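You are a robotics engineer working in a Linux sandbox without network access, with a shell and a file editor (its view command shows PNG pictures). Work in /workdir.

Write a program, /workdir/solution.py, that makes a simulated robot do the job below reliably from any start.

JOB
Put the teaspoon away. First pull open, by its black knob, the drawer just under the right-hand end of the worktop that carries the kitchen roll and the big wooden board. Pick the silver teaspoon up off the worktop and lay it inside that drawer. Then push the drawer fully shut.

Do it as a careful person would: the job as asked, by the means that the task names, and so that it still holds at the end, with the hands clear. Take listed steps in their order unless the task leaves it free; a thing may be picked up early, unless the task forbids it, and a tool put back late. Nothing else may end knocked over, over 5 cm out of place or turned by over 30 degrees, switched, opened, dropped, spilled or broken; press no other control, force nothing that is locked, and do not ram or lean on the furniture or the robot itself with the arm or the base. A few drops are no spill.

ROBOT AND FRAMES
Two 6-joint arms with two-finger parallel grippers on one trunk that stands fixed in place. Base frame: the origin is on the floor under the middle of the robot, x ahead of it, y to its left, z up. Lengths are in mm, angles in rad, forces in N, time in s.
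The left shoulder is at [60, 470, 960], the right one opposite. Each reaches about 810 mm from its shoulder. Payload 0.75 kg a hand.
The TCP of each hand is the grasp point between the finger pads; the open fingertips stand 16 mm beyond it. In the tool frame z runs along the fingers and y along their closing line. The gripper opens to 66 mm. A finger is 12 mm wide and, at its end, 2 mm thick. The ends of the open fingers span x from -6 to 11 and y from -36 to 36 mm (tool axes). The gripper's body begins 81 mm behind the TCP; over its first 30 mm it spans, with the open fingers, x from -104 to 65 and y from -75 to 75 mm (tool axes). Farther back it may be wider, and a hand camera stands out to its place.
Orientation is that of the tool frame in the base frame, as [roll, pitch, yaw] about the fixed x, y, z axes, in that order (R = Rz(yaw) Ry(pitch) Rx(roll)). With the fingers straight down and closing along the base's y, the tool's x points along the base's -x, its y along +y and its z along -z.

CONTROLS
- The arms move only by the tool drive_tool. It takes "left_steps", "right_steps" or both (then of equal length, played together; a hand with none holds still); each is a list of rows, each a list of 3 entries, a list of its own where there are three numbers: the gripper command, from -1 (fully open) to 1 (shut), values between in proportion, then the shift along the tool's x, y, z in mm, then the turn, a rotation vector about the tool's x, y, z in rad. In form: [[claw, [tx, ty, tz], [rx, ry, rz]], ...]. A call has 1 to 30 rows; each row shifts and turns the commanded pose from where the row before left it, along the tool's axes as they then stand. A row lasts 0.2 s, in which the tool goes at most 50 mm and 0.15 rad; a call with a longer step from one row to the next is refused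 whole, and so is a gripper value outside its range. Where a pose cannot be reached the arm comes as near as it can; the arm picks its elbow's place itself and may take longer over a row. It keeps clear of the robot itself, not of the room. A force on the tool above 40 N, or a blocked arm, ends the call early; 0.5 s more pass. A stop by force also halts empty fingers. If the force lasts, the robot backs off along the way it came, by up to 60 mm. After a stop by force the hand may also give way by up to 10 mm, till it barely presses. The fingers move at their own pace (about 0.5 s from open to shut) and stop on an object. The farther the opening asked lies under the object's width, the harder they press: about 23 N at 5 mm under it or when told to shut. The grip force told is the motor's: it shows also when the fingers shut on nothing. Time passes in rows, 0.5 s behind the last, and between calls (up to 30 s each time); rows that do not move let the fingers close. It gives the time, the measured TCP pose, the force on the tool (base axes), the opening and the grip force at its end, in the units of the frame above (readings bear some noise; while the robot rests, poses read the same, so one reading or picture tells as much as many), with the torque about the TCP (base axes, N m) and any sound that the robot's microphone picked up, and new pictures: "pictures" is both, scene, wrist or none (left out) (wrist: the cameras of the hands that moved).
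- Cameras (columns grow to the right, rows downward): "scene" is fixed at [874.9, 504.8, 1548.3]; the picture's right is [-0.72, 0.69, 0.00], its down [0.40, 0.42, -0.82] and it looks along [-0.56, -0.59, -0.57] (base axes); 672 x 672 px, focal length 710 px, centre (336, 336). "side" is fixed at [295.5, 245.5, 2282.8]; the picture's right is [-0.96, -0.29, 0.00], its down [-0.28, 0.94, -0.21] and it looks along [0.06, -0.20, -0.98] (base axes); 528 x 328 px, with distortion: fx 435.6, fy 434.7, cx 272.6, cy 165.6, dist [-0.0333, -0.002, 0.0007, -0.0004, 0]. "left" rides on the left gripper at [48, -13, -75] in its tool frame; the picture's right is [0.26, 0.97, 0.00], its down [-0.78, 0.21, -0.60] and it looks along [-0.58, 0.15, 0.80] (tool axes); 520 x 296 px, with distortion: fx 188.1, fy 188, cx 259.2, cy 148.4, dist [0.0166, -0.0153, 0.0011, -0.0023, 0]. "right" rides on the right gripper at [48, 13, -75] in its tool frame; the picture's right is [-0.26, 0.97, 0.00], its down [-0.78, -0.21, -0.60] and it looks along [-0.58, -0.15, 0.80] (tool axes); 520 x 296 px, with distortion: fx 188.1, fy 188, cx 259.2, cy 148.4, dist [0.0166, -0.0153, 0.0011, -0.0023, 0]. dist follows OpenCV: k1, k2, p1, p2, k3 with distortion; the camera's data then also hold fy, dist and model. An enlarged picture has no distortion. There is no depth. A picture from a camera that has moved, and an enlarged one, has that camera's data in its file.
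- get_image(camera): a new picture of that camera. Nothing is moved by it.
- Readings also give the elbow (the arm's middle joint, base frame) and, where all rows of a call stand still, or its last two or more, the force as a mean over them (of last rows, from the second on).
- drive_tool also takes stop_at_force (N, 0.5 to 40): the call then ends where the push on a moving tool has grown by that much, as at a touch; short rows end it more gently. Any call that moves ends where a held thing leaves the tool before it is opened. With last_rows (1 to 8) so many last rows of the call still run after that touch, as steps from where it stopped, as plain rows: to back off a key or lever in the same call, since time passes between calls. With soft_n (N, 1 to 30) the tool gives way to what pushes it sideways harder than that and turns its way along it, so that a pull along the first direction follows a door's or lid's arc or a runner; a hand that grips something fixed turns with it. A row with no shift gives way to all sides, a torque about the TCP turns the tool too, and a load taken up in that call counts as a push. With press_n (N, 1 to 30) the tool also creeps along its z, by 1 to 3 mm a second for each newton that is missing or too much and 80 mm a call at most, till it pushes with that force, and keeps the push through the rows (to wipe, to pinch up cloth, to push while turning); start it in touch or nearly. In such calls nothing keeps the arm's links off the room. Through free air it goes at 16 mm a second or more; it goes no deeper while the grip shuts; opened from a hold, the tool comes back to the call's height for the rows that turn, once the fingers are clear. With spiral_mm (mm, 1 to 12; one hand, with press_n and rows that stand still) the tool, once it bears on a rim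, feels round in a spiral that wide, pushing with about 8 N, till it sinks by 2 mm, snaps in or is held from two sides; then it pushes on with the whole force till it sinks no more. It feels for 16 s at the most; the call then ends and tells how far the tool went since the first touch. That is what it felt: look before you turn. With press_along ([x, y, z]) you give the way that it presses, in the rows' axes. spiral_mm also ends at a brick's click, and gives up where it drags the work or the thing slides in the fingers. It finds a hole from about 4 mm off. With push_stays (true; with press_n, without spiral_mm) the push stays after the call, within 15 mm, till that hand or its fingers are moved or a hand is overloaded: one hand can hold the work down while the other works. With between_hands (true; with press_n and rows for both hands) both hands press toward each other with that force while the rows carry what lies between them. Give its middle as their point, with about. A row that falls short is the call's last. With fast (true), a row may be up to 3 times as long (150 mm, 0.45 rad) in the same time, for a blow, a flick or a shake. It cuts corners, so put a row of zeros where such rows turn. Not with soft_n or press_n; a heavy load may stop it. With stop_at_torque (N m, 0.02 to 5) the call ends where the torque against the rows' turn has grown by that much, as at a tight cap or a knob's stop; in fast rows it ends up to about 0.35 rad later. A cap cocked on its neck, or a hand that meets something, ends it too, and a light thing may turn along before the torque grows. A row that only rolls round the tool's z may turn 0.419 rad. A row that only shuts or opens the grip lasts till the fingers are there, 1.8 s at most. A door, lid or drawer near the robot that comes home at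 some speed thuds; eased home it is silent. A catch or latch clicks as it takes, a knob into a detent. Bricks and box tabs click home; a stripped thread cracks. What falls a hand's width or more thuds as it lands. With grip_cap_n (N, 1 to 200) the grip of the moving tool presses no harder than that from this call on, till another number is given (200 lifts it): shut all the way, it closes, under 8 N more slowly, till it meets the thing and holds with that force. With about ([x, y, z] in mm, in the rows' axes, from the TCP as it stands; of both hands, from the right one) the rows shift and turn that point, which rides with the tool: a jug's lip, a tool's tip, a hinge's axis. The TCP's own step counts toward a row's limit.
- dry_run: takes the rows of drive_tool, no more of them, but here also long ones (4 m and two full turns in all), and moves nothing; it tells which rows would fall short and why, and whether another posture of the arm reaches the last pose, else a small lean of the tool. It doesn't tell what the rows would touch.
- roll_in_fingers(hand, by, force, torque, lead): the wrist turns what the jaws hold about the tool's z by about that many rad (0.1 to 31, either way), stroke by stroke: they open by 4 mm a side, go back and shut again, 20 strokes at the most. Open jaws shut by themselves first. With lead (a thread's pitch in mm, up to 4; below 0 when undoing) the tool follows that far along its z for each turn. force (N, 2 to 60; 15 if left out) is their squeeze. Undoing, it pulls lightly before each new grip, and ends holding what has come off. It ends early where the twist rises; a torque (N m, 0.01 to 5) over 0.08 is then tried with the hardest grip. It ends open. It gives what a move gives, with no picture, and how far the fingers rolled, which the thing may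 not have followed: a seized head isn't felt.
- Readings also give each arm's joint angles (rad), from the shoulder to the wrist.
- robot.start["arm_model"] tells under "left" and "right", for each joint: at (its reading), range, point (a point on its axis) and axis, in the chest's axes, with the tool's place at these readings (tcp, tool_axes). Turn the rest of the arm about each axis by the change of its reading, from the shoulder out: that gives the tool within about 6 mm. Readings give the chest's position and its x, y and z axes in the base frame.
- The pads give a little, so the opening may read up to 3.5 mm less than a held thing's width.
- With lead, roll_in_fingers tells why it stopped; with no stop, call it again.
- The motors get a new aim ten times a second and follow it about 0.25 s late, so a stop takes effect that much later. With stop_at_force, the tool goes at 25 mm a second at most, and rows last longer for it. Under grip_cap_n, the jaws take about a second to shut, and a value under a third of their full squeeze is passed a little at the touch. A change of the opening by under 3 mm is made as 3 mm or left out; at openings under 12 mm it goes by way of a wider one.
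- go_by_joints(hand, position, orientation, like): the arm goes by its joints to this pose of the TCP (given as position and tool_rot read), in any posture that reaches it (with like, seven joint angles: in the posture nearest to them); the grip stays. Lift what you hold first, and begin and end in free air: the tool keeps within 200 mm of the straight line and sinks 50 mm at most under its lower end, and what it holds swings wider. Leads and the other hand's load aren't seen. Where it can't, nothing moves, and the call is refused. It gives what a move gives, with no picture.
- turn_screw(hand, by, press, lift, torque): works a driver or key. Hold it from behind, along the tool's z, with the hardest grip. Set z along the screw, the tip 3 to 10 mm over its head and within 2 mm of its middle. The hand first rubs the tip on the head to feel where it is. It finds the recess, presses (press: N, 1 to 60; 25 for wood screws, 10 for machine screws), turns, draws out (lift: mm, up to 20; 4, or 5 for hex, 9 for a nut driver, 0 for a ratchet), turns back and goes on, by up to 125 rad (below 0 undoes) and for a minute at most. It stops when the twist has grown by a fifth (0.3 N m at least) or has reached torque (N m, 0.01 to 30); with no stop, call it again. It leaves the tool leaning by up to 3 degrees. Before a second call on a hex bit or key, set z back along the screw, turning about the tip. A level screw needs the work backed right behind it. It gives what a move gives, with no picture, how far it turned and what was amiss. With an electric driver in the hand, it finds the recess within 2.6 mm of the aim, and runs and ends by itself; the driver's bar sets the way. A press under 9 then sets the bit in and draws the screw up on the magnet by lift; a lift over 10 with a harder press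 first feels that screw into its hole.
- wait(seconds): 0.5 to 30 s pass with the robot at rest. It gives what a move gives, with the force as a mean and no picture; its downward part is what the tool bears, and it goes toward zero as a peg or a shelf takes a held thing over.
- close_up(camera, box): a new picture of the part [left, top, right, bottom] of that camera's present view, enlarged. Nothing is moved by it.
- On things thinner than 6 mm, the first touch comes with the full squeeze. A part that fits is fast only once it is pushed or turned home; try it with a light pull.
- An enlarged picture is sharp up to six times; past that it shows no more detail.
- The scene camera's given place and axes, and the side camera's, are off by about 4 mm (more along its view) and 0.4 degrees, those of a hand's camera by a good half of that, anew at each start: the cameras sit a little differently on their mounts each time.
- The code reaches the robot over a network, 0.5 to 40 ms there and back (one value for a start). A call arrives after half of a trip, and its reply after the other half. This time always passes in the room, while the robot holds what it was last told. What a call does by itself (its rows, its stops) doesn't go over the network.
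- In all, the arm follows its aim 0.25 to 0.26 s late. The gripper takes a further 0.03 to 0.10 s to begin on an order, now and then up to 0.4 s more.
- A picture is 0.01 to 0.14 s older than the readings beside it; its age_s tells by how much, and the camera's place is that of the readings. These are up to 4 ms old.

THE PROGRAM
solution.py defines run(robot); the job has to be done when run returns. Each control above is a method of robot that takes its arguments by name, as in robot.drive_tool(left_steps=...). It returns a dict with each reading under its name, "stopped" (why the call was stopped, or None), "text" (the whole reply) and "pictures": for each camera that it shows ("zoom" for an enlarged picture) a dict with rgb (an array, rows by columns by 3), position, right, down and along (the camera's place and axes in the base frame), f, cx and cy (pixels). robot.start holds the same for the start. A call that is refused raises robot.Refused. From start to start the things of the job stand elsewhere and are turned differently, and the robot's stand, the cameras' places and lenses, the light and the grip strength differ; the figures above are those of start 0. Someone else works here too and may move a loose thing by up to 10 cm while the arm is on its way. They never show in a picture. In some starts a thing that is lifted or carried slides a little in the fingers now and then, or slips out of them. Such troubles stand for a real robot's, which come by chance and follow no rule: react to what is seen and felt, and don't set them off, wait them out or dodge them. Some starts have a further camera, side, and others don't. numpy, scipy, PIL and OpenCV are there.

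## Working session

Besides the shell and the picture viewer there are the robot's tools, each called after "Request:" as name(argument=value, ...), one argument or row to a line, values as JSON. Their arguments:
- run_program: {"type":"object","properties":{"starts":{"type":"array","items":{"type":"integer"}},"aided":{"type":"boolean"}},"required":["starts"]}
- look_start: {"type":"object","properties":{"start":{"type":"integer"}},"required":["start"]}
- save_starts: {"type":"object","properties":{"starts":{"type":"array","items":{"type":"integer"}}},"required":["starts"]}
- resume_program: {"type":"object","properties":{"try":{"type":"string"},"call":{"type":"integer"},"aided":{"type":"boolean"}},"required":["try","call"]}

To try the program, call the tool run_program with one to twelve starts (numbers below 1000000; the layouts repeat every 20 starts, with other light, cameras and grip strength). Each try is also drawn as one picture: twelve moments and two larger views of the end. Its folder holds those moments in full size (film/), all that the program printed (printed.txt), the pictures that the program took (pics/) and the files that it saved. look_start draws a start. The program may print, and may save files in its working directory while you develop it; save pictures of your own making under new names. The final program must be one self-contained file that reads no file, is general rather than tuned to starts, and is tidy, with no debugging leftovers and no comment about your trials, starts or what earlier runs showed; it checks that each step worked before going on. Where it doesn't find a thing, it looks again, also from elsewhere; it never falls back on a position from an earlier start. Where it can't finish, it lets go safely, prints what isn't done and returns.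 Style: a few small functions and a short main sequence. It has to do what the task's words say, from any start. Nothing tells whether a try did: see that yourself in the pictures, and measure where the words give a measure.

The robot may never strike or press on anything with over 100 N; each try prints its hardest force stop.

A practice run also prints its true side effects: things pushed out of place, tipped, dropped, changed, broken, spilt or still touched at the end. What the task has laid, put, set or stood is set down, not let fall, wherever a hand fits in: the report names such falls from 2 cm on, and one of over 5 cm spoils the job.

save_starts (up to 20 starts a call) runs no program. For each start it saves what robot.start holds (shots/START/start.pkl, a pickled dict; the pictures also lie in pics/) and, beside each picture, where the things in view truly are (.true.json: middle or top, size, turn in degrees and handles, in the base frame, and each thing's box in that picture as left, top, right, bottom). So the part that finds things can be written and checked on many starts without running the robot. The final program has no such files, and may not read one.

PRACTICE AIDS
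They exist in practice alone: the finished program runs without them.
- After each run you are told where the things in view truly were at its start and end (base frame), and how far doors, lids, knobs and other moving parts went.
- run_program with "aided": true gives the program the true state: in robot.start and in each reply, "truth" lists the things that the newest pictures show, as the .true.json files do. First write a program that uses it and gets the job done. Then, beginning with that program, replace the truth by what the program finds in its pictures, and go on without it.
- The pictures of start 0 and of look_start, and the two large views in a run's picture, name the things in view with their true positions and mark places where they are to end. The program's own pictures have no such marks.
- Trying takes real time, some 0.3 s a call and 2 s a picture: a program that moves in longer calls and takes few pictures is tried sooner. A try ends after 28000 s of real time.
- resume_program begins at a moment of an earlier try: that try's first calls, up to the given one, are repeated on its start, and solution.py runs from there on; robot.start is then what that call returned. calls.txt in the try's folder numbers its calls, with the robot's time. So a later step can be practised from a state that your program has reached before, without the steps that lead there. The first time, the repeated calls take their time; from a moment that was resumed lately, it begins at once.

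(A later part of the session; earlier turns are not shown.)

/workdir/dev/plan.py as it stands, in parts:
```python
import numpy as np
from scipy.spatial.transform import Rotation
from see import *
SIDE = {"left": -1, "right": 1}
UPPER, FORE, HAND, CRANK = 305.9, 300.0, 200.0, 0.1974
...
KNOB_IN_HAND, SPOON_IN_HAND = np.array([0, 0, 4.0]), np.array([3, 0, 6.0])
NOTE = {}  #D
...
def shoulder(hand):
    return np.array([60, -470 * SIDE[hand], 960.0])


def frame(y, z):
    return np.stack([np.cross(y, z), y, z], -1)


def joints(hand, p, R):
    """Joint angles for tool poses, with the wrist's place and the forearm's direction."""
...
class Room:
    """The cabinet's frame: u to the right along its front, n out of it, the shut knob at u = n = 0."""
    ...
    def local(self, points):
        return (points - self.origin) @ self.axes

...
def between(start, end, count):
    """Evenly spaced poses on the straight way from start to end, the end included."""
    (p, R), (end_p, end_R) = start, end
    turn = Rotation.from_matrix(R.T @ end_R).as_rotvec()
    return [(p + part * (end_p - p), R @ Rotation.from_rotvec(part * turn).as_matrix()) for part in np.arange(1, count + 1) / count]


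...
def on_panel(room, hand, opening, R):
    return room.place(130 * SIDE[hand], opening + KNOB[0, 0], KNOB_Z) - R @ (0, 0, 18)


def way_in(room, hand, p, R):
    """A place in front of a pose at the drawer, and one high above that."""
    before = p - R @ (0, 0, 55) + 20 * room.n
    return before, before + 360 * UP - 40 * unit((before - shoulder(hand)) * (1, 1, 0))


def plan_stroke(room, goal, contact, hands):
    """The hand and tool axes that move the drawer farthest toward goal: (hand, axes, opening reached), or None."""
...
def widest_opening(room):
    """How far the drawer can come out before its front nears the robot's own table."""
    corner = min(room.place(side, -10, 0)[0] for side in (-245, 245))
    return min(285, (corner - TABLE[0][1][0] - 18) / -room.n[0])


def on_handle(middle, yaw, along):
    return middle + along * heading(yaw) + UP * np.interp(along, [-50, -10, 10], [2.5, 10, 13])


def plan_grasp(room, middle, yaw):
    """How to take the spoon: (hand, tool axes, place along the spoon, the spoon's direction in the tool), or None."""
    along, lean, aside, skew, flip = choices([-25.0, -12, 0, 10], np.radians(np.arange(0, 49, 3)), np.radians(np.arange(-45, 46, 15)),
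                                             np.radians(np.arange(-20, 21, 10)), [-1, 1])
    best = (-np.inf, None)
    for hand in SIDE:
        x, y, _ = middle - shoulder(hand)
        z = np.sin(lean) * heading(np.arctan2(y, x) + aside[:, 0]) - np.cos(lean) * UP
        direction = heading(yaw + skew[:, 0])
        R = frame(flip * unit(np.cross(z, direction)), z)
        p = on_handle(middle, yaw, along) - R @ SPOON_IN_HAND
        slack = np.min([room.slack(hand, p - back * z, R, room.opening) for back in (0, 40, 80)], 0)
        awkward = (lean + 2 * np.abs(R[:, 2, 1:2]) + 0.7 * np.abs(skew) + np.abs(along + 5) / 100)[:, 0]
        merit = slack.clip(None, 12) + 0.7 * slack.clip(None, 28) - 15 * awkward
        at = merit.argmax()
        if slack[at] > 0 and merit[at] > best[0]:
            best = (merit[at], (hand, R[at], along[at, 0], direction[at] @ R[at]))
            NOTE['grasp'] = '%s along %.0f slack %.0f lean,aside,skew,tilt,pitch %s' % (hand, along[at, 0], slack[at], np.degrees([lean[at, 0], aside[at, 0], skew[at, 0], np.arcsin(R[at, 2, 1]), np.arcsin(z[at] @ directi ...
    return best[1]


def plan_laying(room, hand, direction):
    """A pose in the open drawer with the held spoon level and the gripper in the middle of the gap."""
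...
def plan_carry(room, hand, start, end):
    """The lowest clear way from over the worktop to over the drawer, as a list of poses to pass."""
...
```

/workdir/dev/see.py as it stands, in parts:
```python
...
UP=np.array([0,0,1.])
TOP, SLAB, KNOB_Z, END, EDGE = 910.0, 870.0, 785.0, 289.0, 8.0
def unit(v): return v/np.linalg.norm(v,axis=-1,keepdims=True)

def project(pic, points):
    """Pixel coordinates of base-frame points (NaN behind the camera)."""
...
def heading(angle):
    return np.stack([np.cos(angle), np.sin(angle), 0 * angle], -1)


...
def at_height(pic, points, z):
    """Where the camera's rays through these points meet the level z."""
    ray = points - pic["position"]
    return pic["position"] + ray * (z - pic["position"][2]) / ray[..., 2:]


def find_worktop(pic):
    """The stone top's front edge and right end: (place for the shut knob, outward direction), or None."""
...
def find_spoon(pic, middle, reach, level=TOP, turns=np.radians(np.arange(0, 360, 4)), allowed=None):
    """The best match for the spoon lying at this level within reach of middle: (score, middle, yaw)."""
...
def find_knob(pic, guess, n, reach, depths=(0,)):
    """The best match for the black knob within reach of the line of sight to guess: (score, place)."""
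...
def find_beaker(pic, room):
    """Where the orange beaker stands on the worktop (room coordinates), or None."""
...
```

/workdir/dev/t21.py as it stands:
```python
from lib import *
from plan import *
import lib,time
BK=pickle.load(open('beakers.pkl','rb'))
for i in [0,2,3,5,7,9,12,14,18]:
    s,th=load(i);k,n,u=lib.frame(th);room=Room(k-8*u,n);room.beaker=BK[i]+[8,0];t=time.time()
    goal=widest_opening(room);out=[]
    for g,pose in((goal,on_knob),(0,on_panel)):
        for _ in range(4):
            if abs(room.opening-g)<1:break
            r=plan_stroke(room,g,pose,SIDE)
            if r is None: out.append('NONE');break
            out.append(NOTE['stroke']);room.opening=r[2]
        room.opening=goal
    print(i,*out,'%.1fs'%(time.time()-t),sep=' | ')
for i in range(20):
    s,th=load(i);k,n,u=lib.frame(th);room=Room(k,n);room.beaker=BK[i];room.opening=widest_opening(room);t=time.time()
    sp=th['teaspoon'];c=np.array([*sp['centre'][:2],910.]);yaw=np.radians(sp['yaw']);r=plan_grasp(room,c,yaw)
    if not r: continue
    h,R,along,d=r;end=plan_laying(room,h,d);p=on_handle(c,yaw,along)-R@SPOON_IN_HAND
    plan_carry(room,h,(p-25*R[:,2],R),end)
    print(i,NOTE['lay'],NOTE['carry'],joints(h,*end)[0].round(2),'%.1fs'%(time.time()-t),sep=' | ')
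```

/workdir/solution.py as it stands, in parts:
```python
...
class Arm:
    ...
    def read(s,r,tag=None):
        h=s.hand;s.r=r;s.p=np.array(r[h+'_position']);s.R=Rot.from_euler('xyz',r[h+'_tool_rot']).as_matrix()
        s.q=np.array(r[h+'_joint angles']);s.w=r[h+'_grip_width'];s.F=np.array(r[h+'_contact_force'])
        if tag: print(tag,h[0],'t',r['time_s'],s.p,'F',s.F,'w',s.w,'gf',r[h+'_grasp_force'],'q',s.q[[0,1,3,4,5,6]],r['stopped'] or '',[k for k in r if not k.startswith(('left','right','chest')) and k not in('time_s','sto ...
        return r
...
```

```bash
cd /workdir/dev; python3 - <<'E'
s=open('plan.py').read()
s=s.replace("""        awkward = (lean + 2 * np.abs(R[:, 2, 1:2]) + 0.7 * np.abs(skew) + np.abs(along + 5) / 100)[:, 0]
""","""        awkward = (lean + 1.5 * np.abs(R[:, 2, 1:2]) + 0.7 * np.abs(skew) + np.abs(along + 5) / 100)[:, 0]
        awkward += (np.abs(joints(hand, p, R)[0][:, 5]) - 1.8).clip(0)
""")
open('plan.py','w').write(s)
E
cat > act.py <<'E'


class Stuck(Exception):
    """A step cannot be finished; the hands are clear when it is raised."""


def view(robot, camera, pic, middle, half):
    """An enlarged picture of what lies within half of middle, from the camera that took pic; None if out of view."""
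    size = np.array(pic["rgb"].shape[1::-1])
    centre, radius = project(pic, middle), half * pic["f"] / np.linalg.norm(middle - pic["position"])
    low, high = np.clip([centre - radius, centre + radius], 0, size)
    if not (high - low > 30).all():
        return None
    zoomed = robot.close_up(camera=camera, box=[int(edge) for edge in (*low, *high)])["pictures"]["zoom"]
    keep(camera, zoomed)  #D
    return zoomed


class Arm:
    """One arm with its latest readings."""

    def __init__(self, robot, hand):
        self.robot, self.hand, self.claw = robot, hand, -1.0
        self.note(robot.start)

    def note(self, reply):
        self.p = np.array(reply[self.hand + "_position"])
        self.R = Rotation.from_euler("xyz", reply[self.hand + "_tool_rot"]).as_matrix()
        self.width, self.stopped = reply[self.hand + "_grip_width"], reply.get("stopped")
        self.picture = reply.get("pictures", {}).get(self.hand)
        self.reply = reply  #D
        trace(self)  #D

    def play(self, poses, start=None, **options):
        """Go through poses, one row each."""
        rows = [[self.claw, ((p - last_p) @ last_R).tolist(), Rotation.from_matrix(last_R.T @ R).as_rotvec().tolist()]
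                for (last_p, last_R), (p, R) in zip([start or (self.p, self.R)] + poses, poses)]
        self.note(self.robot.drive_tool(**{self.hand + "_steps": rows}, **options))

    def move(self, p, R=None, step=25, width=None, **options):
        """Go straight to a pose, by at most step a row."""
        R = self.R if R is None else R
        self.claw = self.claw if width is None else 1 - width / 33
        rows = max(1, np.linalg.norm(p - self.p) / step, Rotation.from_matrix(self.R.T @ R).magnitude() / 0.1)
        self.play(between((self.p, self.R), (p, R), min(30, int(np.ceil(rows)))), **options)

    def grip(self, width):
        self.move(self.p, width=width)

    def swing(self, p, R):
        """Go through free air by the joints."""
        like = np.insert(joints(self.hand, p, R)[0], 2, 0).tolist()
        orientation = Rotation.from_matrix(R).as_euler("xyz").tolist()
        self.note(self.robot.go_by_joints(hand=self.hand, position=p.tolist(), orientation=orientation, like=like))

    def park(self, outward=0.8):
        """Fold the arm up beside the robot, out of the cameras' way."""
        ahead = heading(-outward * SIDE[self.hand])
        self.swing(shoulder(self.hand) + 200 * ahead + 150 * UP, frame(np.cross(UP, ahead), -UP))


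def raised(hand, p, R, height):
    """The pose with the whole arm tipped up about the shoulder until the tool is at this height."""
    reach = p - shoulder(hand)
    angle = np.arcsin((height - shoulder(hand)[2]) / np.linalg.norm(reach)) - np.arcsin(unit(reach)[2])
    turn = Rotation.from_rotvec(max(angle, 0) * unit(np.cross(reach - HAND * R[:, 2], UP))).as_matrix()
    return shoulder(hand) + turn @ reach, turn @ R


def see_knob(robot, room, guess, reach):
    """The knob's place as the scene camera sees it, or None."""
    pic = view(robot, "scene", robot.start["pictures"]["scene"], guess, 110)
    score, place = find_knob(pic, guess, room.n, reach) if pic else (0, None)
    say('scene knob %.2f' % score, pic and room.local(at_height(pic, place, KNOB_Z)).round(1))  #D
    return at_height(pic, place, KNOB_Z) if score > 0.25 else None


def survey(robot, arms):
    """Find the worktop and the knob under its right-hand end."""
    for outward in (0.8, 0.0, 1.3):
        for arm in arms.values():
            arm.park(outward)
        for camera in [name for name in ("scene", "side") if name in robot.start["pictures"]]:
            pic = robot.get_image(camera=camera)["pictures"][camera]
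            keep(camera, pic)  #D
            found = find_worktop(pic)
            knob = see_knob(robot, Room(*found), found[0], 14) if found else None
            if knob is not None:
                room = Room(knob, found[1])
                room.beaker = find_beaker(pic, room)
                return room
    raise Stuck("I cannot find the drawer")


def come_before(arm, room, contact, R, width):
    before, above = way_in(room, arm.hand, contact(room, arm.hand, room.opening, R), R)
    arm.swing(above, R)
    arm.move(before, R, width=width)
    arm.move(before, R, pictures="wrist")


def back_away(arm, room):
    before, above = way_in(room, arm.hand, arm.p, arm.R)
    R = arm.R
    arm.move(before, R, step=15)
    arm.move(above, R)
    arm.park()


def take_knob(arm, room, R):
    """Home in on the knob with the hand camera and close on it; True if it is held."""
    knob = room.place(0, room.opening, KNOB_Z)
    for reach, back in ((45, 35), (15, 12), (12, 0)):
        keep(arm.hand, arm.picture)  #D
        _, knob = find_knob(arm.picture, knob, room.n, reach, np.arange(-reach, reach + 1, 5))
        score, knob = find_knob(arm.picture, knob, room.n, 6, np.arange(-6, 7, 2))
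        say('hand knob %.2f' % score, room.local(knob).round(1), 'tool', ((knob - arm.p) @ arm.R).round(1))  #D
        if score < 0.3:
            return False
        arm.move(knob - R @ (KNOB_IN_HAND + (0, 0, back)), R, step=8, pictures="wrist" if back else "none")
    arm.grip(0)
    say('held', arm.width, 'tool', ((knob - arm.p) @ arm.R).round(1))  #D
    return arm.width > 20


def tug(arm, room, strength):
    """Free the drawer from its catch: lean back from it, then add a flick of the wrist."""
    base, (p, R) = shoulder(arm.hand), (arm.p, arm.R)
    outward = unit((p - base) * (1, 1, 0))
    sideways, inward = np.cross(outward, room.n)[2], -outward @ room.n
    pivot = unit(np.cross(R[:, 2], room.n))

    def pose(waist, flick, draw):
        turn = Rotation.from_rotvec(waist * sideways * UP).as_matrix()
        return base + turn @ (p - draw * outward - base), turn @ Rotation.from_rotvec(flick * abs(sideways) * pivot).as_matrix() @ R

    lean = [pose(0.085 * min(1, i / 3), -0.04 * i, 0) for i in range(1, 6)]
    arm.play(lean)
    say('lean', ((arm.p - p) @ room.n).round(1))  #D
    if not arm.stopped and (arm.p - p) @ room.n < 20:
        arm.play([pose(0.1, -0.03, 0), pose(0.12, 0.14, 12 * inward + strength)], start=lean[-1], fast=True)
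        say('tug', strength, ((arm.p - p) @ room.n).round(1))  #D


def pull(arm, room, R, goal):
    """Draw the held knob out to the goal, as long as it stays in the fingers and follows."""
    start, opening = arm.p, room.opening
    for strength in (0, 0, 10, 10, 20, 20):
        if room.opening < 9:
            tug(arm, room, strength)
        else:
            arm.move(arm.p + (goal - room.opening) * room.n, R, step=12, soft_n=8)
        if arm.width < 20:
            return
        room.opening = opening + (arm.p - start) @ room.n
        say('pull', room.opening.round(1))  #D
        if room.opening > goal - 8:
            return


def measure_opening(robot, room):
    knob = see_knob(robot, room, room.place(0, room.opening, KNOB_Z), 30)
    if knob is not None:
        room.opening = room.local(knob)[1]
    return knob is not None


def open_drawer(robot, arms, room):
    goal = widest_opening(room)
    for _ in range(6):
        plan = plan_stroke(room, goal, on_knob, arms)
        if not plan:
            break
        say('stroke', NOTE['stroke'])  #D
        hand, R, reach = plan
        arm = arms[hand]
        come_before(arm, room, on_knob, R, 62)
        if take_knob(arm, room, R):
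            pull(arm, room, R, reach)
        arm.grip(62)
        back_away(arm, room)
        measure_opening(robot, room)
        if room.opening > goal - 15:
            return
    raise Stuck("the drawer did not open far enough")


def see_spoon(robot, room):
    """The spoon's middle and yaw on the worktop from the scene camera, or None."""
    def on_stone(points):
        u, n, _ = np.moveaxis(room.local(points), -1, 0)
        return (u > -130) & (u < END) & (n > -370) & (n < EDGE)

    scene = robot.get_image(camera="scene")["pictures"]["scene"]
    room.beaker = find_beaker(scene, room)
    best = (0,)
    for u, n in ((-20, -90), (180, -90), (-20, -280), (180, -280)):
        pic = view(robot, "scene", scene, room.place(u, n, TOP), 190)
        if pic:
            best = max(best, find_spoon(pic, room.place(u, n, TOP), 145, allowed=on_stone), key=lambda found: found[0])
        if best[0] > 0.65:
            break
    say('scene spoon %.2f' % best[0], best[1].round(), np.degrees(best[2]).round(), 'beaker', room.beaker)  #D
    return best[1:] if best[0] > 0.45 else None


def look_at_spoon(arm, middle, yaw, reach):
    """The spoon's middle and yaw from the hand camera, or None if it is not about there."""
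    pic = view(arm.robot, arm.hand, arm.picture, middle, 110)
    turns = yaw + np.radians(np.arange(-12, 13, 3))
    sight = (middle - arm.picture["position"]) / (middle - arm.picture["position"])[2]
    found = max((find_spoon(pic, middle + rise * sight, reach, middle[2] + rise, turns) for rise in np.linspace(-reach, reach, 9) * 0.5),
                key=lambda found: found[0])
    say('hand spoon %.2f' % found[0], found[1].round(1), np.degrees(found[2]).round(), 'tool', ((found[1] - arm.p) @ arm.R).round(1))  #D
    return found[1:] if found[0] > 0.4 else None


def pick_spoon(arm, middle, yaw, R, along):
    """Home in on the handle, touch down around it and close; True if something is held."""
    def hover(back):
        return on_handle(middle, yaw, along) - R @ (SPOON_IN_HAND + (0, 0, back))

    arm.swing(*raised(arm.hand, hover(80), R, 1130))
    arm.move(hover(80), R, width=66)
    for back, reach in ((70, 40), (30, 16)):
        arm.move(hover(back), R, step=12, pictures="wrist")
        found = look_at_spoon(arm, middle, yaw, reach)
        if not found:
            return False
        middle, yaw = found
    arm.move(hover(20), R, step=8, width=32)
    arm.move(hover(-12), R, step=3, stop_at_force=5)
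    say('down', ((on_handle(middle, yaw, along) - arm.p) @ arm.R).round(1))  #D
    arm.move(arm.p + R[:, 2] * 13 * abs(R[2, 1]), width=0)
    arm.grip(0)
    arm.move(arm.p - 25 * R[:, 2], step=5, pictures="wrist")
    keep(arm.hand, arm.picture)  #D
    return arm.width > 0.8


def lay_spoon(arm, room, direction):
    p, R = plan_laying(room, arm.hand, direction)
    way = plan_carry(room, arm.hand, (arm.p, arm.R), (p, R))
    say('lay', NOTE['lay'], NOTE['carry'])  #D
    for pose in way:
        arm.move(*pose, step=18, pictures="wrist")
        keep(arm.hand, arm.picture)  #D
    arm.move(p + 35 * UP, R, step=10, stop_at_force=12, pictures="both")
    keep(arm.hand, arm.picture)  #D
    arm.move(p - 15 * UP, R, step=4, stop_at_force=5, pictures="both")
    keep(arm.hand, arm.picture)  #D
    say('touch', (arm.p - p).round(1))  #D
    arm.grip(30)
    arm.move(arm.p + 50 * UP, step=8, pictures="wrist")
    keep(arm.hand, arm.picture)  #D
    arm.move(np.r_[arm.p[:2], TOP + 50], R, step=15)


def stow_spoon(robot, arms, room):
    for _ in range(3):
        found = see_spoon(robot, room)
        plan = found and plan_grasp(room, *found)
        if not plan:
            raise Stuck("I cannot reach the spoon" if found else "I cannot find the spoon")
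        say('grasp', NOTE['grasp'])  #D
        hand, R, along, direction = plan
        arm = arms[hand]
        held = pick_spoon(arm, *found, R, along)
        if held:
            lay_spoon(arm, room, direction)
        else:
            arm.move(arm.p - 50 * arm.R[:, 2], width=40)
        arm.move(*raised(hand, arm.p, arm.R, 1130))
        arm.park()
        if held:
            return
    raise Stuck("I could not pick the spoon up")


def shut_drawer(robot, arms, room):
    for _ in range(5):
        plan = plan_stroke(room, 0, on_panel, arms)
        if not plan:
            break
        say('stroke', NOTE['stroke'])  #D
        hand, R, reach = plan
        arm = arms[hand]
        come_before(arm, room, on_panel, R, 0)
        arm.move(on_panel(room, hand, room.opening + 15, R), R, step=12)
        arm.move(on_panel(room, hand, max(reach, 30), R), R, step=12)
        if not reach:
            arm.move(on_panel(room, hand, -35, R), R, step=4, stop_at_force=25)
        room.opening = reach
        back_away(arm, room)
        if measure_opening(robot, room) and room.opening < 1.5:
            return
    raise Stuck("the drawer is not fully shut")


def run(robot):
    arms = {hand: Arm(robot, hand) for hand in SIDE}
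    try:
        for arm in arms.values():
            arm.move(*raised(arm.hand, arm.p, arm.R, 1130))
        room = survey(robot, arms)
        NOTE['room'] = room  #D
        open_drawer(robot, arms, room)
        stow_spoon(robot, arms, room)
        shut_drawer(robot, arms, room)
    except (Stuck, robot.Refused) as reason:
        print("Not done:", reason)
    finally:  #D
        finish()  #D
E
cat > dbg.py <<'E'
import pickle
LOG = []
TRACE = []
np.set_printoptions(precision=2, suppress=True, linewidth=200)
def keep(cam, pic):
    LOG.append(dict(cam=cam, pic=pic, at=len(TRACE)))
def say(*a):
    line = ' '.join(str(x) for x in a)
    TRACE.append('## ' + line)
def trace(arm):
    r = arm.reply; h = arm.hand; room = NOTE.get('room')
    tr = ' '.join('%s' % (t['now'] if 'drawer' in t['name'] else (room.local(np.array(t['centre'])).round() if room else '', t['yaw'], t['tilt'])) if 'drawer' in t['name'] else 'spoon %s %s %s' % (room.local(np.array(t['centre'])).round() if room else '', t['yaw'], t['tilt']) for t in r.get('truth') or [] if t['name'] in ('cutlery drawer', 'teaspoon'))
    F = np.array(r[h + '_contact_force'])
    TRACE.append('%5.1f %s %s F%s w%.1f g%.0f q%s %s %s | %s' % (r['time_s'], h[0], (room.local(arm.p) if room else arm.p).round(), (F @ room.axes if room else F).round(), arm.width, r[h + '_grasp_force'], np.array(r[h + '_joint angles'])[[0, 1, 3, 4, 5, 6]], r.get('heard', ''), ('STOP ' + r['stopped'][:110]) if r.get('stopped') else '', tr))
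def finish():
    open('trace.txt', 'w').write('\n'.join(TRACE) + '\n')
    pickle.dump(LOG, open('log.pkl', 'wb'))
E
cat > build.py <<'E'
import sys,re
see=open('see.py').read();plan=open('plan.py').read();act=open('act.py').read()
plan=plan.replace('import numpy as np\n','').replace('from see import *\n','')
s=see+plan+act
if 'final' in sys.argv: s=''.join(l for l in s.splitlines(True) if not l.rstrip().endswith('#D'))
else: s+='\n\n'+open('dbg.py').read()
open('../solution.py','w').write(s)
E
python3 build.py; cd ..; python3 -c "import solution"; cd dev; python3 t21.py | tail -19
```

```text
0 | u 80 turn 180 slack 47 | h 50 in 0 turned 1.0 slack 32 | [ 0.79  0.77  1.48 -0.    0.57  0.01] | 2.5s
1 | u 80 turn -5 slack 31 | h 50 in 0 turned 1.0 slack 31 | [ 0.77  0.72  1.68  0.23  0.23 -0.31] | 2.5s
2 | u 80 turn 0 slack 47 | h 50 in 0 turned 1.0 slack 37 | [ 0.23  0.54  2.01  0.72  0.32 -1.21] | 2.6s
3 | u 80 turn 180 slack 47 | h 80 in 0 turned 1.0 slack 17 | [ 0.99  0.88  1.31 -0.19  0.5   0.34] | 2.4s
5 | u 80 turn 5 slack 29 | h 50 in 80 turned 1.0 slack -17 | [ 0.89  0.85  1.3  -0.04  0.85 -2.92] | 2.4s
6 | u 60 turn 10 slack 34 | h 50 in 0 turned 1.0 slack 41 | [ 0.95  0.76  1.63 -0.93  0.24  1.19] | 2.4s
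7 | u 80 turn -10 slack 35 | h 50 in 0 turned 1.0 slack 36 | [ 0.49  0.65  1.87  1.19  0.27 -1.58] | 2.5s
8 | u 100 turn 180 slack 47 | h 50 in 0 turned 1.0 slack 41 | [0.88 0.89 1.2  0.   1.05 0.1 ] | 2.5s
9 | u 80 turn -10 slack 34 | h 50 in 0 turned 1.0 slack 36 | [ 0.75  0.82  1.5   0.53  0.24 -0.69] | 2.5s
10 | u 80 turn 0 slack 44 | h 50 in 0 turned 1.0 slack 43 | [ 0.88  0.9   1.18 -0.01  0.98  0.1 ] | 2.5s
11 | u 80 turn 0 slack 47 | h 50 in 0 turned 1.0 slack 50 | [ 0.79  0.84  1.32 -0.    0.82  0.  ] | 2.4s
12 | u 80 turn 180 slack 24 | h 50 in 0 turned 1.0 slack 31 | [ 0.85  0.63  1.81 -0.09  0.31  0.14] | 2.5s
13 | u 80 turn 0 slack 47 | h 50 in 0 turned 1.0 slack 38 | [ 0.89  0.81  1.4  -0.04  0.69  0.13] | 2.6s
14 | u 60 turn -15 slack 31 | h 50 in 0 turned 1.0 slack 31 | [ 0.73  0.66  1.81  0.73  0.23 -1.  ] | 2.4s
15 | u 100 turn 180 slack 47 | h 50 in 0 turned 1.0 slack 28 | [0.79 0.93 1.17 0.   1.33 0.  ] | 2.2s
16 | u 80 turn 0 slack 24 | h 50 in 0 turned 1.0 slack 51 | [ 0.84  0.75  1.5  -0.01  0.82  0.06] | 2.4s
17 | u 0 turn 185 slack 40 | h 50 in 0 turned 1.0 slack 25 | [ 0.91  0.9   1.36 -0.48  0.28 -2.5 ] | 2.3s
18 | u 80 turn 180 slack 47 | h 50 in 0 turned 1.0 slack 51 | [ 0.68  0.65  1.69  0.    0.77 -0.11] | 2.4s
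19 | u 80 turn 180 slack 47 | h 50 in 0 turned 1.0 slack 33 | [ 0.9   0.73  1.62 -0.16  0.33  0.26] | 2.5s
```

Request:
run_program(
  starts=[0],
  aided=true,
)

```text
start 0: the program ran to its end; ended at 117 s after 63 calls; force stops 0; side effects: none; picture: runs/024_start0/film.png
truly, at the start (base frame, mm): cutlery drawer middle [745.0, -272.0, 763.0], slid to 0.0 (shut 0.0, open 410.0); teaspoon middle [598.0, -169.0, 917.0], turned 12.0 degrees; magnetic planner middle [-40.0, -988.0, 1070.0], turned 135.0 degrees
truly, at the end (base frame, mm): cutlery drawer middle [745.0, -271.0, 763.0], slid to 0.0 (shut 0.0, open 410.0); teaspoon middle [598.0, -169.0, 917.0], turned 12.0 degrees; toddler beaker middle [525.0, -355.0, 953.0], turned -135.0 degrees
truly, parts that move: cutlery drawer slides from 0 (shut) to 410 (open) mm: 0 at the start, 0 to 2.2 on the way, 0 at the end; cereal cupboard door turns from 0 (shut) to 100 (open) degrees: 0 at the start, 0 to 0 on the way, 0 at the end
Not done: it found no way there; nothing moved
```

```bash
cd /workdir/runs/024_start0; cut -c1-210 trace.txt | head -60
```

```text
  0.0 l [ 274.   97. 1116.] F[-0.  0. -0.] w66.0 g0 q[1.05 0.3  0.98 0.   1.88 1.05]   | 0.0 spoon  12.0 0
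  0.0 r [ 302. -743. 1066.] F[ 0. -0.  1.] w66.0 g0 q[-0.84  0.04  1.5   0.    1.64 -0.84]   | 0.0 spoon  12.0 0
  0.8 l [ 273.   98. 1120.] F[ 3. -4. -4.] w66.0 g0 q[1.05 0.29 0.98 0.   1.88 1.05]   | 0.0 spoon  12.0 0
  1.9 r [ 286. -726. 1124.] F[ 7. -8.  4.] w66.0 g0 q[-0.85 -0.12  1.5   0.    1.64 -0.84]   | 0.0 spoon  12.0 0
  4.7 l [ 202.  614. 1107.] F[ 8.  6. 10.] w66.0 g0 q[-0.79 -0.49  1.88  0.    1.77  0.01]   | 0.0 spoon  12.0 0
  6.0 r [ 202. -617. 1107.] F[ 7. -8.  6.] w66.0 g0 q[-0.8  -0.48  1.88 -0.    1.77 -0.  ]   | 0.0 spoon  12.0 0
## scene knob 0.52 [ -0.8   0.3 785. ]
## stroke right 0->222 slack 16 [-39.  21.]
 10.8 r [  76.   66. 1157.] F[15. -1. -5.] w66.0 g0 q[ 0.98  0.26  1.31 -1.15  1.13 -0.61]   | 0.0 spoon [ 25. -39. 917.] 12.0 0
 14.3 r [ 32.  63. 808.] F[15. -2.  8.] w62.1 g0 q[ 0.95  0.9   1.5  -1.69  0.96  0.34]   | 0.0 spoon [ 25. -39. 917.] 12.0 0
 15.2 r [ 32.  62. 809.] F[ 2. -0.  4.] w62.1 g0 q[ 0.95  0.9   1.5  -1.7   0.96  0.36]   | 0.0 spoon [ 25. -39. 917.] 12.0 0
## hand knob 0.47 [-33.8   3.8 787.5] tool [ -8.4 -15.4  88.9]
 17.5 r [ -9.  32. 798.] F[18. -0.  7.] w62.1 g0 q[ 0.88  1.02  1.27 -1.66  0.9   0.21]   | 0.0 spoon [ 25. -39. 917.] 12.0 0
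## hand knob 0.44 [-27.7   4.8 786.1] tool [ 2.4  0.7 34.9]
 18.8 r [-18.  16. 792.] F[18. -0.  9.] w62.1 g0 q[ 0.85  1.05  1.21 -1.66  0.87  0.19]   | 0.0 spoon [ 25. -39. 917.] 12.0 0
## hand knob 0.46 [-26.1   6.  786.9] tool [ 0.1  0.4 14.4]
 19.9 r [-25.  14. 789.] F[20.  2.  9.] w62.1 g0 q[ 0.84  1.08  1.17 -1.66  0.86  0.18]   | -0.0 spoon [ 25. -39. 917.] 12.0 0
 21.2 r [-24.  13. 783.] F[16.  2.  6.] w25.7 g23 q[ 0.84  1.09  1.17 -1.66  0.85  0.18]   | -0.0 spoon [ 25. -39. 917.] 12.0 0
## held 25.7 tool [ 4.7 -4.   4.7]
 22.7 r [-25.  14. 785.] F[ 23. -21.   8.] w25.8 g23 q[ 0.88  1.22  0.93 -1.54  1.08  0.04]   | 1.5 spoon [ 25. -39. 917.] 12.0 0
## lean 1.2
 24.3 r [-27.  82. 763.] F[ 2. -1.  2.] w0.0 g18 q[ 0.91  1.05  1.29 -1.79  0.7   0.29]  STOP stopped in row 2 (right hand): the held thing left the tool; the commanded pose is now the measured one | 0.0 spoon 
## tug 0 69.9
 25.4 r [-27.  83. 763.] F[-2. -0.  0.] w61.5 g0 q[ 0.91  1.05  1.29 -1.79  0.7   0.3 ]   | 0.0 spoon [ 25. -39. 917.] 12.0 0
 26.9 r [ 15. 132. 772.] F[-16.   3. -12.] w61.5 g0 q[ 1.02  0.95  1.48 -1.77  0.8   0.37]   | 0.0 spoon [ 25. -39. 917.] 12.0 0
 30.6 r [  56.  131. 1146.] F[ 0. -1. -9.] w61.5 g0 q[ 1.05  0.26  1.33 -1.03  0.98 -0.7 ]   | 0.0 spoon [ 25. -39. 917.] 12.0 0
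 33.4 r [ 621.  -76. 1107.] F[ -1. -12.   6.] w61.5 g0 q[-0.8  -0.49  1.88 -0.01  1.76 -0.01]   | 0.0 spoon [ 25. -39. 917.] 12.0 0
## scene knob 0.51 [  0.   0. 785.]
## stroke right 0->222 slack 16 [-39.  21.]
 38.5 r [  76.   66. 1157.] F[17. -2. -7.] w61.5 g0 q[ 0.98  0.26  1.31 -1.14  1.13 -0.61]   | 0.0 spoon [ 25. -39. 917.] 12.0 0
 42.0 r [ 31.  62. 808.] F[15. -2.  8.] w61.5 g0 q[ 0.95  0.9   1.5  -1.7   0.95  0.34]   | 0.0 spoon [ 25. -39. 917.] 12.0 0
 42.8 r [ 31.  61. 808.] F[ 5. -2.  5.] w61.5 g0 q[ 0.95  0.9   1.5  -1.7   0.97  0.37]   | 0.0 spoon [ 25. -39. 917.] 12.0 0
## hand knob 0.47 [-33.3   3.5 787.1] tool [ -9.1 -14.4  87.3]
 45.1 r [ -6.  34. 799.] F[19. -2.  7.] w61.5 g0 q[ 0.89  1.01  1.28 -1.66  0.91  0.22]   | 0.0 spoon [ 25. -39. 917.] 12.0 0
## hand knob 0.44 [-29.7   4.  786.5] tool [ 1.2 -1.6 39.6]
 46.5 r [-20.  16. 792.] F[20. -0.  8.] w61.5 g0 q[ 0.85  1.06  1.2  -1.66  0.87  0.18]   | 0.0 spoon [ 25. -39. 917.] 12.0 0
## hand knob 0.46 [-26.2   6.6 786.9] tool [ 1.   0.9 12. ]
 47.5 r [-25.  13. 789.] F[21.  1.  9.] w61.5 g0 q[ 0.84  1.08  1.17 -1.66  0.85  0.17]   | -0.0 spoon [ 25. -39. 917.] 12.0 0
 48.7 r [-24.  12. 784.] F[20.  2.  8.] w25.8 g23 q[ 0.84  1.09  1.17 -1.64  0.85  0.17]   | -0.0 spoon [ 25. -39. 917.] 12.0 0
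## held 25.8 tool [ 3.7 -4.1  4.6]
 50.2 r [-25.  14. 784.] F[ 23. -20.   8.] w25.8 g23 q[ 0.88  1.22  0.93 -1.54  1.08  0.04]   | 1.4 spoon [ 25. -39. 917.] 12.0 0
## lean 1.3
 51.7 r [-27.  82. 764.] F[ 4. -0.  1.] w0.0 g18 q[ 0.91  1.05  1.29 -1.78  0.7   0.28]  STOP stopped in row 2 (right hand): the held thing left the tool; the commanded pose is now the measured one | 0.0 spoon 
## tug 0 70.0
 52.9 r [-27.  82. 764.] F[ 4. -1.  2.] w61.7 g0 q[ 0.91  1.05  1.29 -1.78  0.7   0.28]   | 0.0 spoon [ 25. -39. 917.] 12.0 0
 54.4 r [ 14. 131. 773.] F[-17.   3. -12.] w61.7 g0 q[ 1.02  0.95  1.48 -1.76  0.79  0.35]   | 0.0 spoon [ 25. -39. 917.] 12.0 0
 58.1 r [  57.  132. 1146.] F[-0. -2. -8.] w61.7 g0 q[ 1.05  0.26  1.32 -1.03  0.99 -0.71]   | 0.0 spoon [ 25. -39. 917.] 12.0 0
 60.9 r [ 621.  -76. 1106.] F[ -0. -12.   6.] w61.7 g0 q[-0.8  -0.48  1.88 -0.    1.76 -0.01]   | 0.0 spoon [ 25. -39. 917.] 12.0 0
## scene knob 0.51 [  0.   0. 785.]
## stroke right 0->222 slack 16 [-39.  21.]
 66.5 r [  76.   66. 1158.] F[17. -2. -6.] w61.7 g0 q[ 0.98  0.26  1.32 -1.15  1.13 -0.62]   | 0.0 spoon [ 25. -39. 917.] 12.0 0
 70.1 r [ 30.  67. 807.] F[15. -2.  7.] w61.7 g0 q[ 0.96  0.9   1.48 -1.67  0.95  0.33]   | 0.0 spoon [ 25. -39. 917.] 12.0 0
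 70.8 r [ 30.  64. 806.] F[-6.  2.  2.] w61.7 g0 q[ 0.95  0.91  1.49 -1.7   0.96  0.37]   | 0.0 spoon [ 25. -39. 917.] 12.0 0
## hand knob 0.45 [-37.7   1.  785.7] tool [ -5.8 -17.   92.9]
 73.4 r [-11.  28. 800.] F[20. -0.  8.] w61.7 g0 q[ 0.87  1.02  1.26 -1.66  0.9   0.21]   | 0.0 spoon [ 25. -39. 917.] 12.0 0
## hand knob 0.44 [-28.    4.8 787. ] tool [ 0.3  2.8 32. ]
 74.7 r [-19.  16. 792.] F[20. -0.  8.] w61.7 g0 q[ 0.85  1.06  1.21 -1.66  0.88  0.19]   | 0.0 spoon [ 25. -39. 917.] 12.0 0
## hand knob 0.46 [-26.3   6.1 787.2] tool [ 0.1  0.3 13.5]
 75.8 r [-25.  14. 789.] F[20.  1.  7.] w61.7 g0 q[ 0.84  1.07  1.18 -1.66  0.85  0.17]   | -0.0 spoon [ 25. -39. 917.] 12.0 0
 77.2 r [-24.  12. 784.] F[21.  3.  8.] w25.8 g23 q[ 0.84  1.08  1.17 -1.65  0.85  0.17]   | -0.0 spoon [ 25. -39. 917.] 12.0 0
```

```bash
cd /workdir/runs/024_start0; cut -c1-170 trace.txt | tail -22; head -14 calls.txt | tr '\n' ';'
```

```text
 99.3 r [ 31.  62. 807.] F[ 6. -1.  5.] w62.1 g0 q[ 0.95  0.9   1.5  -1.7   0.96  0.36]   | 0.0 spoon [ 25. -39. 917.] 12.0 0
## hand knob 0.46 [-37.9   1.4 786.1] tool [ -9.  -17.7  92.1]
101.8 r [-12.  31. 799.] F[19. -1.  7.] w62.1 g0 q[ 0.88  1.02  1.26 -1.66  0.9   0.21]   | 0.0 spoon [ 25. -39. 917.] 12.0 0
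## hand knob 0.43 [-30.    4.7 786.4] tool [ 1.9  1.7 34.3]
103.1 r [-20.  16. 792.] F[19. -0.  8.] w62.1 g0 q[ 0.85  1.06  1.19 -1.65  0.87  0.17]   | 0.0 spoon [ 25. -39. 917.] 12.0 0
## hand knob 0.46 [-26.1   6.1 786.8] tool [ 1.4  1.5 12.4]
104.1 r [-25.  14. 788.] F[19.  2.  9.] w62.1 g0 q[ 0.84  1.08  1.17 -1.65  0.86  0.17]   | -0.0 spoon [ 25. -39. 917.] 12.0 0
105.2 r [-24.  13. 784.] F[10.  2.  6.] w25.8 g23 q[ 0.84  1.09  1.16 -1.64  0.86  0.17]   | -0.0 spoon [ 25. -39. 917.] 12.0 0
## held 25.8 tool [ 4.  -4.1  5.1]
106.7 r [-25.  14. 785.] F[ 24. -22.   8.] w25.8 g23 q[ 0.88  1.23  0.92 -1.54  1.08  0.04]   | 1.4 spoon [ 25. -39. 917.] 12.0 0
## lean 1.2
107.7 r [-24.  21. 783.] F[-20. -22.   0.] w25.7 g23 q[ 0.82  1.03  1.28 -1.77  0.73  0.28]   | 2.2 spoon [ 25. -39. 917.] 12.0 0
## tug 0 8.7
## pull 8.7
108.9 r [-24.  19. 783.] F[-13.   2.  -2.] w25.8 g23 q[ 0.84  1.06  1.22 -1.71  0.8   0.22]  STOP stopped in row 4 (right hand): the arm was blocked (hand on something ou
## lean -2.0
## pull 6.7
110.9 r [-31.  75. 790.] F[-2. -1. -1.] w0.0 g18 q[ 0.96  1.15  1.04 -1.57  1.    0.09]  STOP stopped in row 5 (right hand): the held thing left the tool; the commanded p
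## lean 55.3
112.0 r [-31.  75. 790.] F[ 8. -2.  2.] w62.1 g0 q[ 0.96  1.15  1.04 -1.57  1.    0.09]   | 0.0 spoon [ 25. -39. 917.] 12.0 0
113.5 r [  2. 133. 792.] F[-21.   5. -12.] w62.1 g0 q[ 1.09  1.09  1.18 -1.54  1.1   0.14]   | 0.0 spoon [ 25. -39. 917.] 12.0 0
117.3 r [  46.  138. 1167.] F[ 0. -1. -8.] w62.1 g0 q[ 1.12  0.45  1.03 -1.22  1.29 -0.65]   | 0.0 spoon [ 25. -39. 917.] 12.0 0
1 0.8 s drive_tool;2 1.9 s drive_tool;3 4.7 s go_by_joints;4 6.0 s go_by_joints;5 6.0 s get_image;6 6.2 s close_up;7 10.8 s go_by_joints;8 14.3 s drive_tool;9 15.2 s drive_tool;10 17.5 s drive_tool;11 18.8 s drive_tool;12 19.9 s drive_tool;13 21.2 s drive_tool;14 22.7 s drive_tool;
```

```bash
cd /workdir/dev; python3 - <<'E'
s=open('act.py').read()
a=s.index('    def swing(self');b=s.index('def raised')
s=s[:a]+'''    def swing(self, p, R):
        """Go through free air by the joints; a wide turn is made with the arm folded."""
        now, then = (joints(self.hand, *pose)[0][0] for pose in ((self.p, self.R), (p, R)))
        for p, R in [folded(self.hand, (now + then) / 2)] * int(abs(then - now) > 1.2) + [(p, R)]:
            like = np.insert(joints(self.hand, p, R)[0], 2, 0).tolist()
            orientation = Rotation.from_matrix(R).as_euler("xyz").tolist()
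            self.note(self.robot.go_by_joints(hand=self.hand, position=p.tolist(), orientation=orientation, like=like))

    def park(self, waist=-0.8):
        self.swing(*folded(self.hand, waist))


def folded(hand, waist):
    """The pose with the arm drawn in and the fingers down."""
    ahead = heading(waist * SIDE[hand])
    return shoulder(hand) + 200 * ahead + 150 * UP, frame(np.cross(UP, ahead), -UP)


'''+s[b:]
s=s.replace('''    for outward in (0.8, 0.0, 1.3):
        for arm in arms.values():
            arm.park(outward)''','''    for waist in (-0.8, 0.0, -1.3):
        for arm in arms.values():
            arm.park(waist)''')
a=s.index('def take_knob');b=s.index('def tug')
s=s[:a]+'''def take_knob(arm, room, R):
    """Home in on the knob with the hand camera and close on it; True if it is held."""
    knob = room.place(0, room.opening, KNOB_Z)
    for reach in (45, 15, 10, 10, 10, 10, 10):
        keep(arm.hand, arm.picture)  #D
        _, knob = find_knob(arm.picture, knob, room.n, reach, np.arange(-reach, reach + 1, 5))
        score, knob = find_knob(arm.picture, knob, room.n, 6, np.arange(-6, 7, 2))
        say('hand knob %.2f' % score, room.local(knob).round(1), 'tool', ((knob - arm.p) @ arm.R).round(1))  #D
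        if score < 0.3:
            return False
        miss = (knob - arm.p) @ arm.R - KNOB_IN_HAND
        if (np.abs(miss) < (1.5, 4, 2.5)).all():
            break
        arm.move(knob - R @ (KNOB_IN_HAND + (0, 0, 25 * (miss[2] > 50))), R, step=8, pictures="wrist")
    arm.grip(0)
    say('held', arm.width, 'tool', ((knob - arm.p) @ arm.R).round(1))  #D
    return arm.width > 6


'''+s[b:]
open('act.py','w').write(s)
E
cat > x1.py <<'E'
def now(arm): return [t for t in arm.reply['truth'] if t['name']=='cutlery drawer'][0]['now']
def run(robot):
    arms = {hand: Arm(robot, hand) for hand in SIDE}
    try:
        for arm in arms.values(): arm.move(*raised(arm.hand, arm.p, arm.R, 1130))
        room = survey(robot, arms);NOTE['room']=room
        yaw,pitch=np.radians([-36,15]);z=np.cos(pitch)*(np.sin(yaw)*room.u-np.cos(yaw)*room.n)-np.sin(pitch)*UP;R=frame(unit(np.cross(room.n,z)),z)
        arm=arms['right'];come_before(arm,room,on_knob,R,62)
        for x,zz in OFFS:
            KNOB_IN_HAND[:]=x,0,zz;out=[]
            for strength in STR:
                if not take_knob(arm,room,R): out.append('miss');break
                w=arm.width;p=arm.p;tug(arm,room,strength);d=now(arm)
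                out.append('w%.0f>%.0f d%.1f h%.0f %s'%(w,arm.width,d,(arm.p-p)@room.n,(arm.stopped or '')[31:48]))
                if d>3:
                    arm.move(p-25*room.n,R,step=6);out.append('reshut %.1f'%now(arm))
                arm.move(arm.p,width=62);arm.move(p-R[:,2]*25+5*room.n,R,step=12,pictures='wrist')
                if d>8:break
            print(x,zz,*out,sep=' | ')
    finally: finish()
OFFS=[(0,4),(-4,4),(-4,10),(-8,4),(-8,10),(-13,6),(-17,6)];STR=(0,12)
E
python3 build.py; cat x1.py >> ../solution.py
```

```text
(no output)
```

Request:
run_program(
  starts=[0],
  aided=true,
)

```text
start 0: the program ran to its end; ended at 216 s after 181 calls; force stops 14, the hardest at 58 N; side effects: far1 drawer is still touched; picture: runs/025_start0/film.png
truly, at the start (base frame, mm): cutlery drawer middle [745.0, -272.0, 763.0], slid to 0.0 (shut 0.0, open 410.0); teaspoon middle [598.0, -169.0, 917.0], turned 12.0 degrees; magnetic planner middle [-40.0, -988.0, 1070.0], turned 135.0 degrees
truly, at the end (base frame, mm): cutlery drawer middle [716.0, -243.0, 763.0], slid to 41.0 (shut 0.0, open 410.0); teaspoon middle [593.0, -234.0, 917.0], turned 16.0 degrees; toddler beaker middle [525.0, -355.0, 953.0], turned -135.0 degrees; cereal cupboard door middle [612.0, -138.0, 410.0], turned to 0.0 degrees (shut 0.0, open 100.0)
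truly, parts that move: cutlery drawer slides from 0 (shut) to 410 (open) mm: 0 at the start, 0 to 47.1 on the way, 41 at the end; cereal cupboard door turns from 0 (shut) to 100 (open) degrees: 0 at the start, 0 to 0 on the way, 0 at the end
0 | 4 | w25>26 d1.2 h6 the force on the  | w25>26 d0.8 h5 the force on the 
-4 | 4 | w25>26 d0.9 h3 the force on the  | w26>26 d1.3 h3 the force on the 
-4 | 10 | w26>26 d0.2 h1 the force on the  | w26>26 d14.5 h15 the force on the  | reshut -0.0
-8 | 4 | w26>26 d0.2 h2 the force on the  | w26>28 d0.6 h1 the force on the 
-8 | 10 | w27>28 d1.6 h3  | w27>28 d-0.0 h2 the force on the 
-13 | 6 | w28>28 d0.0 h1  | w28>28 d0.2 h1 the force on the 
-17 | 6 | w28>28 d2.3 h3  | w28>29 d14.1 h22  | reshut 47.1
```

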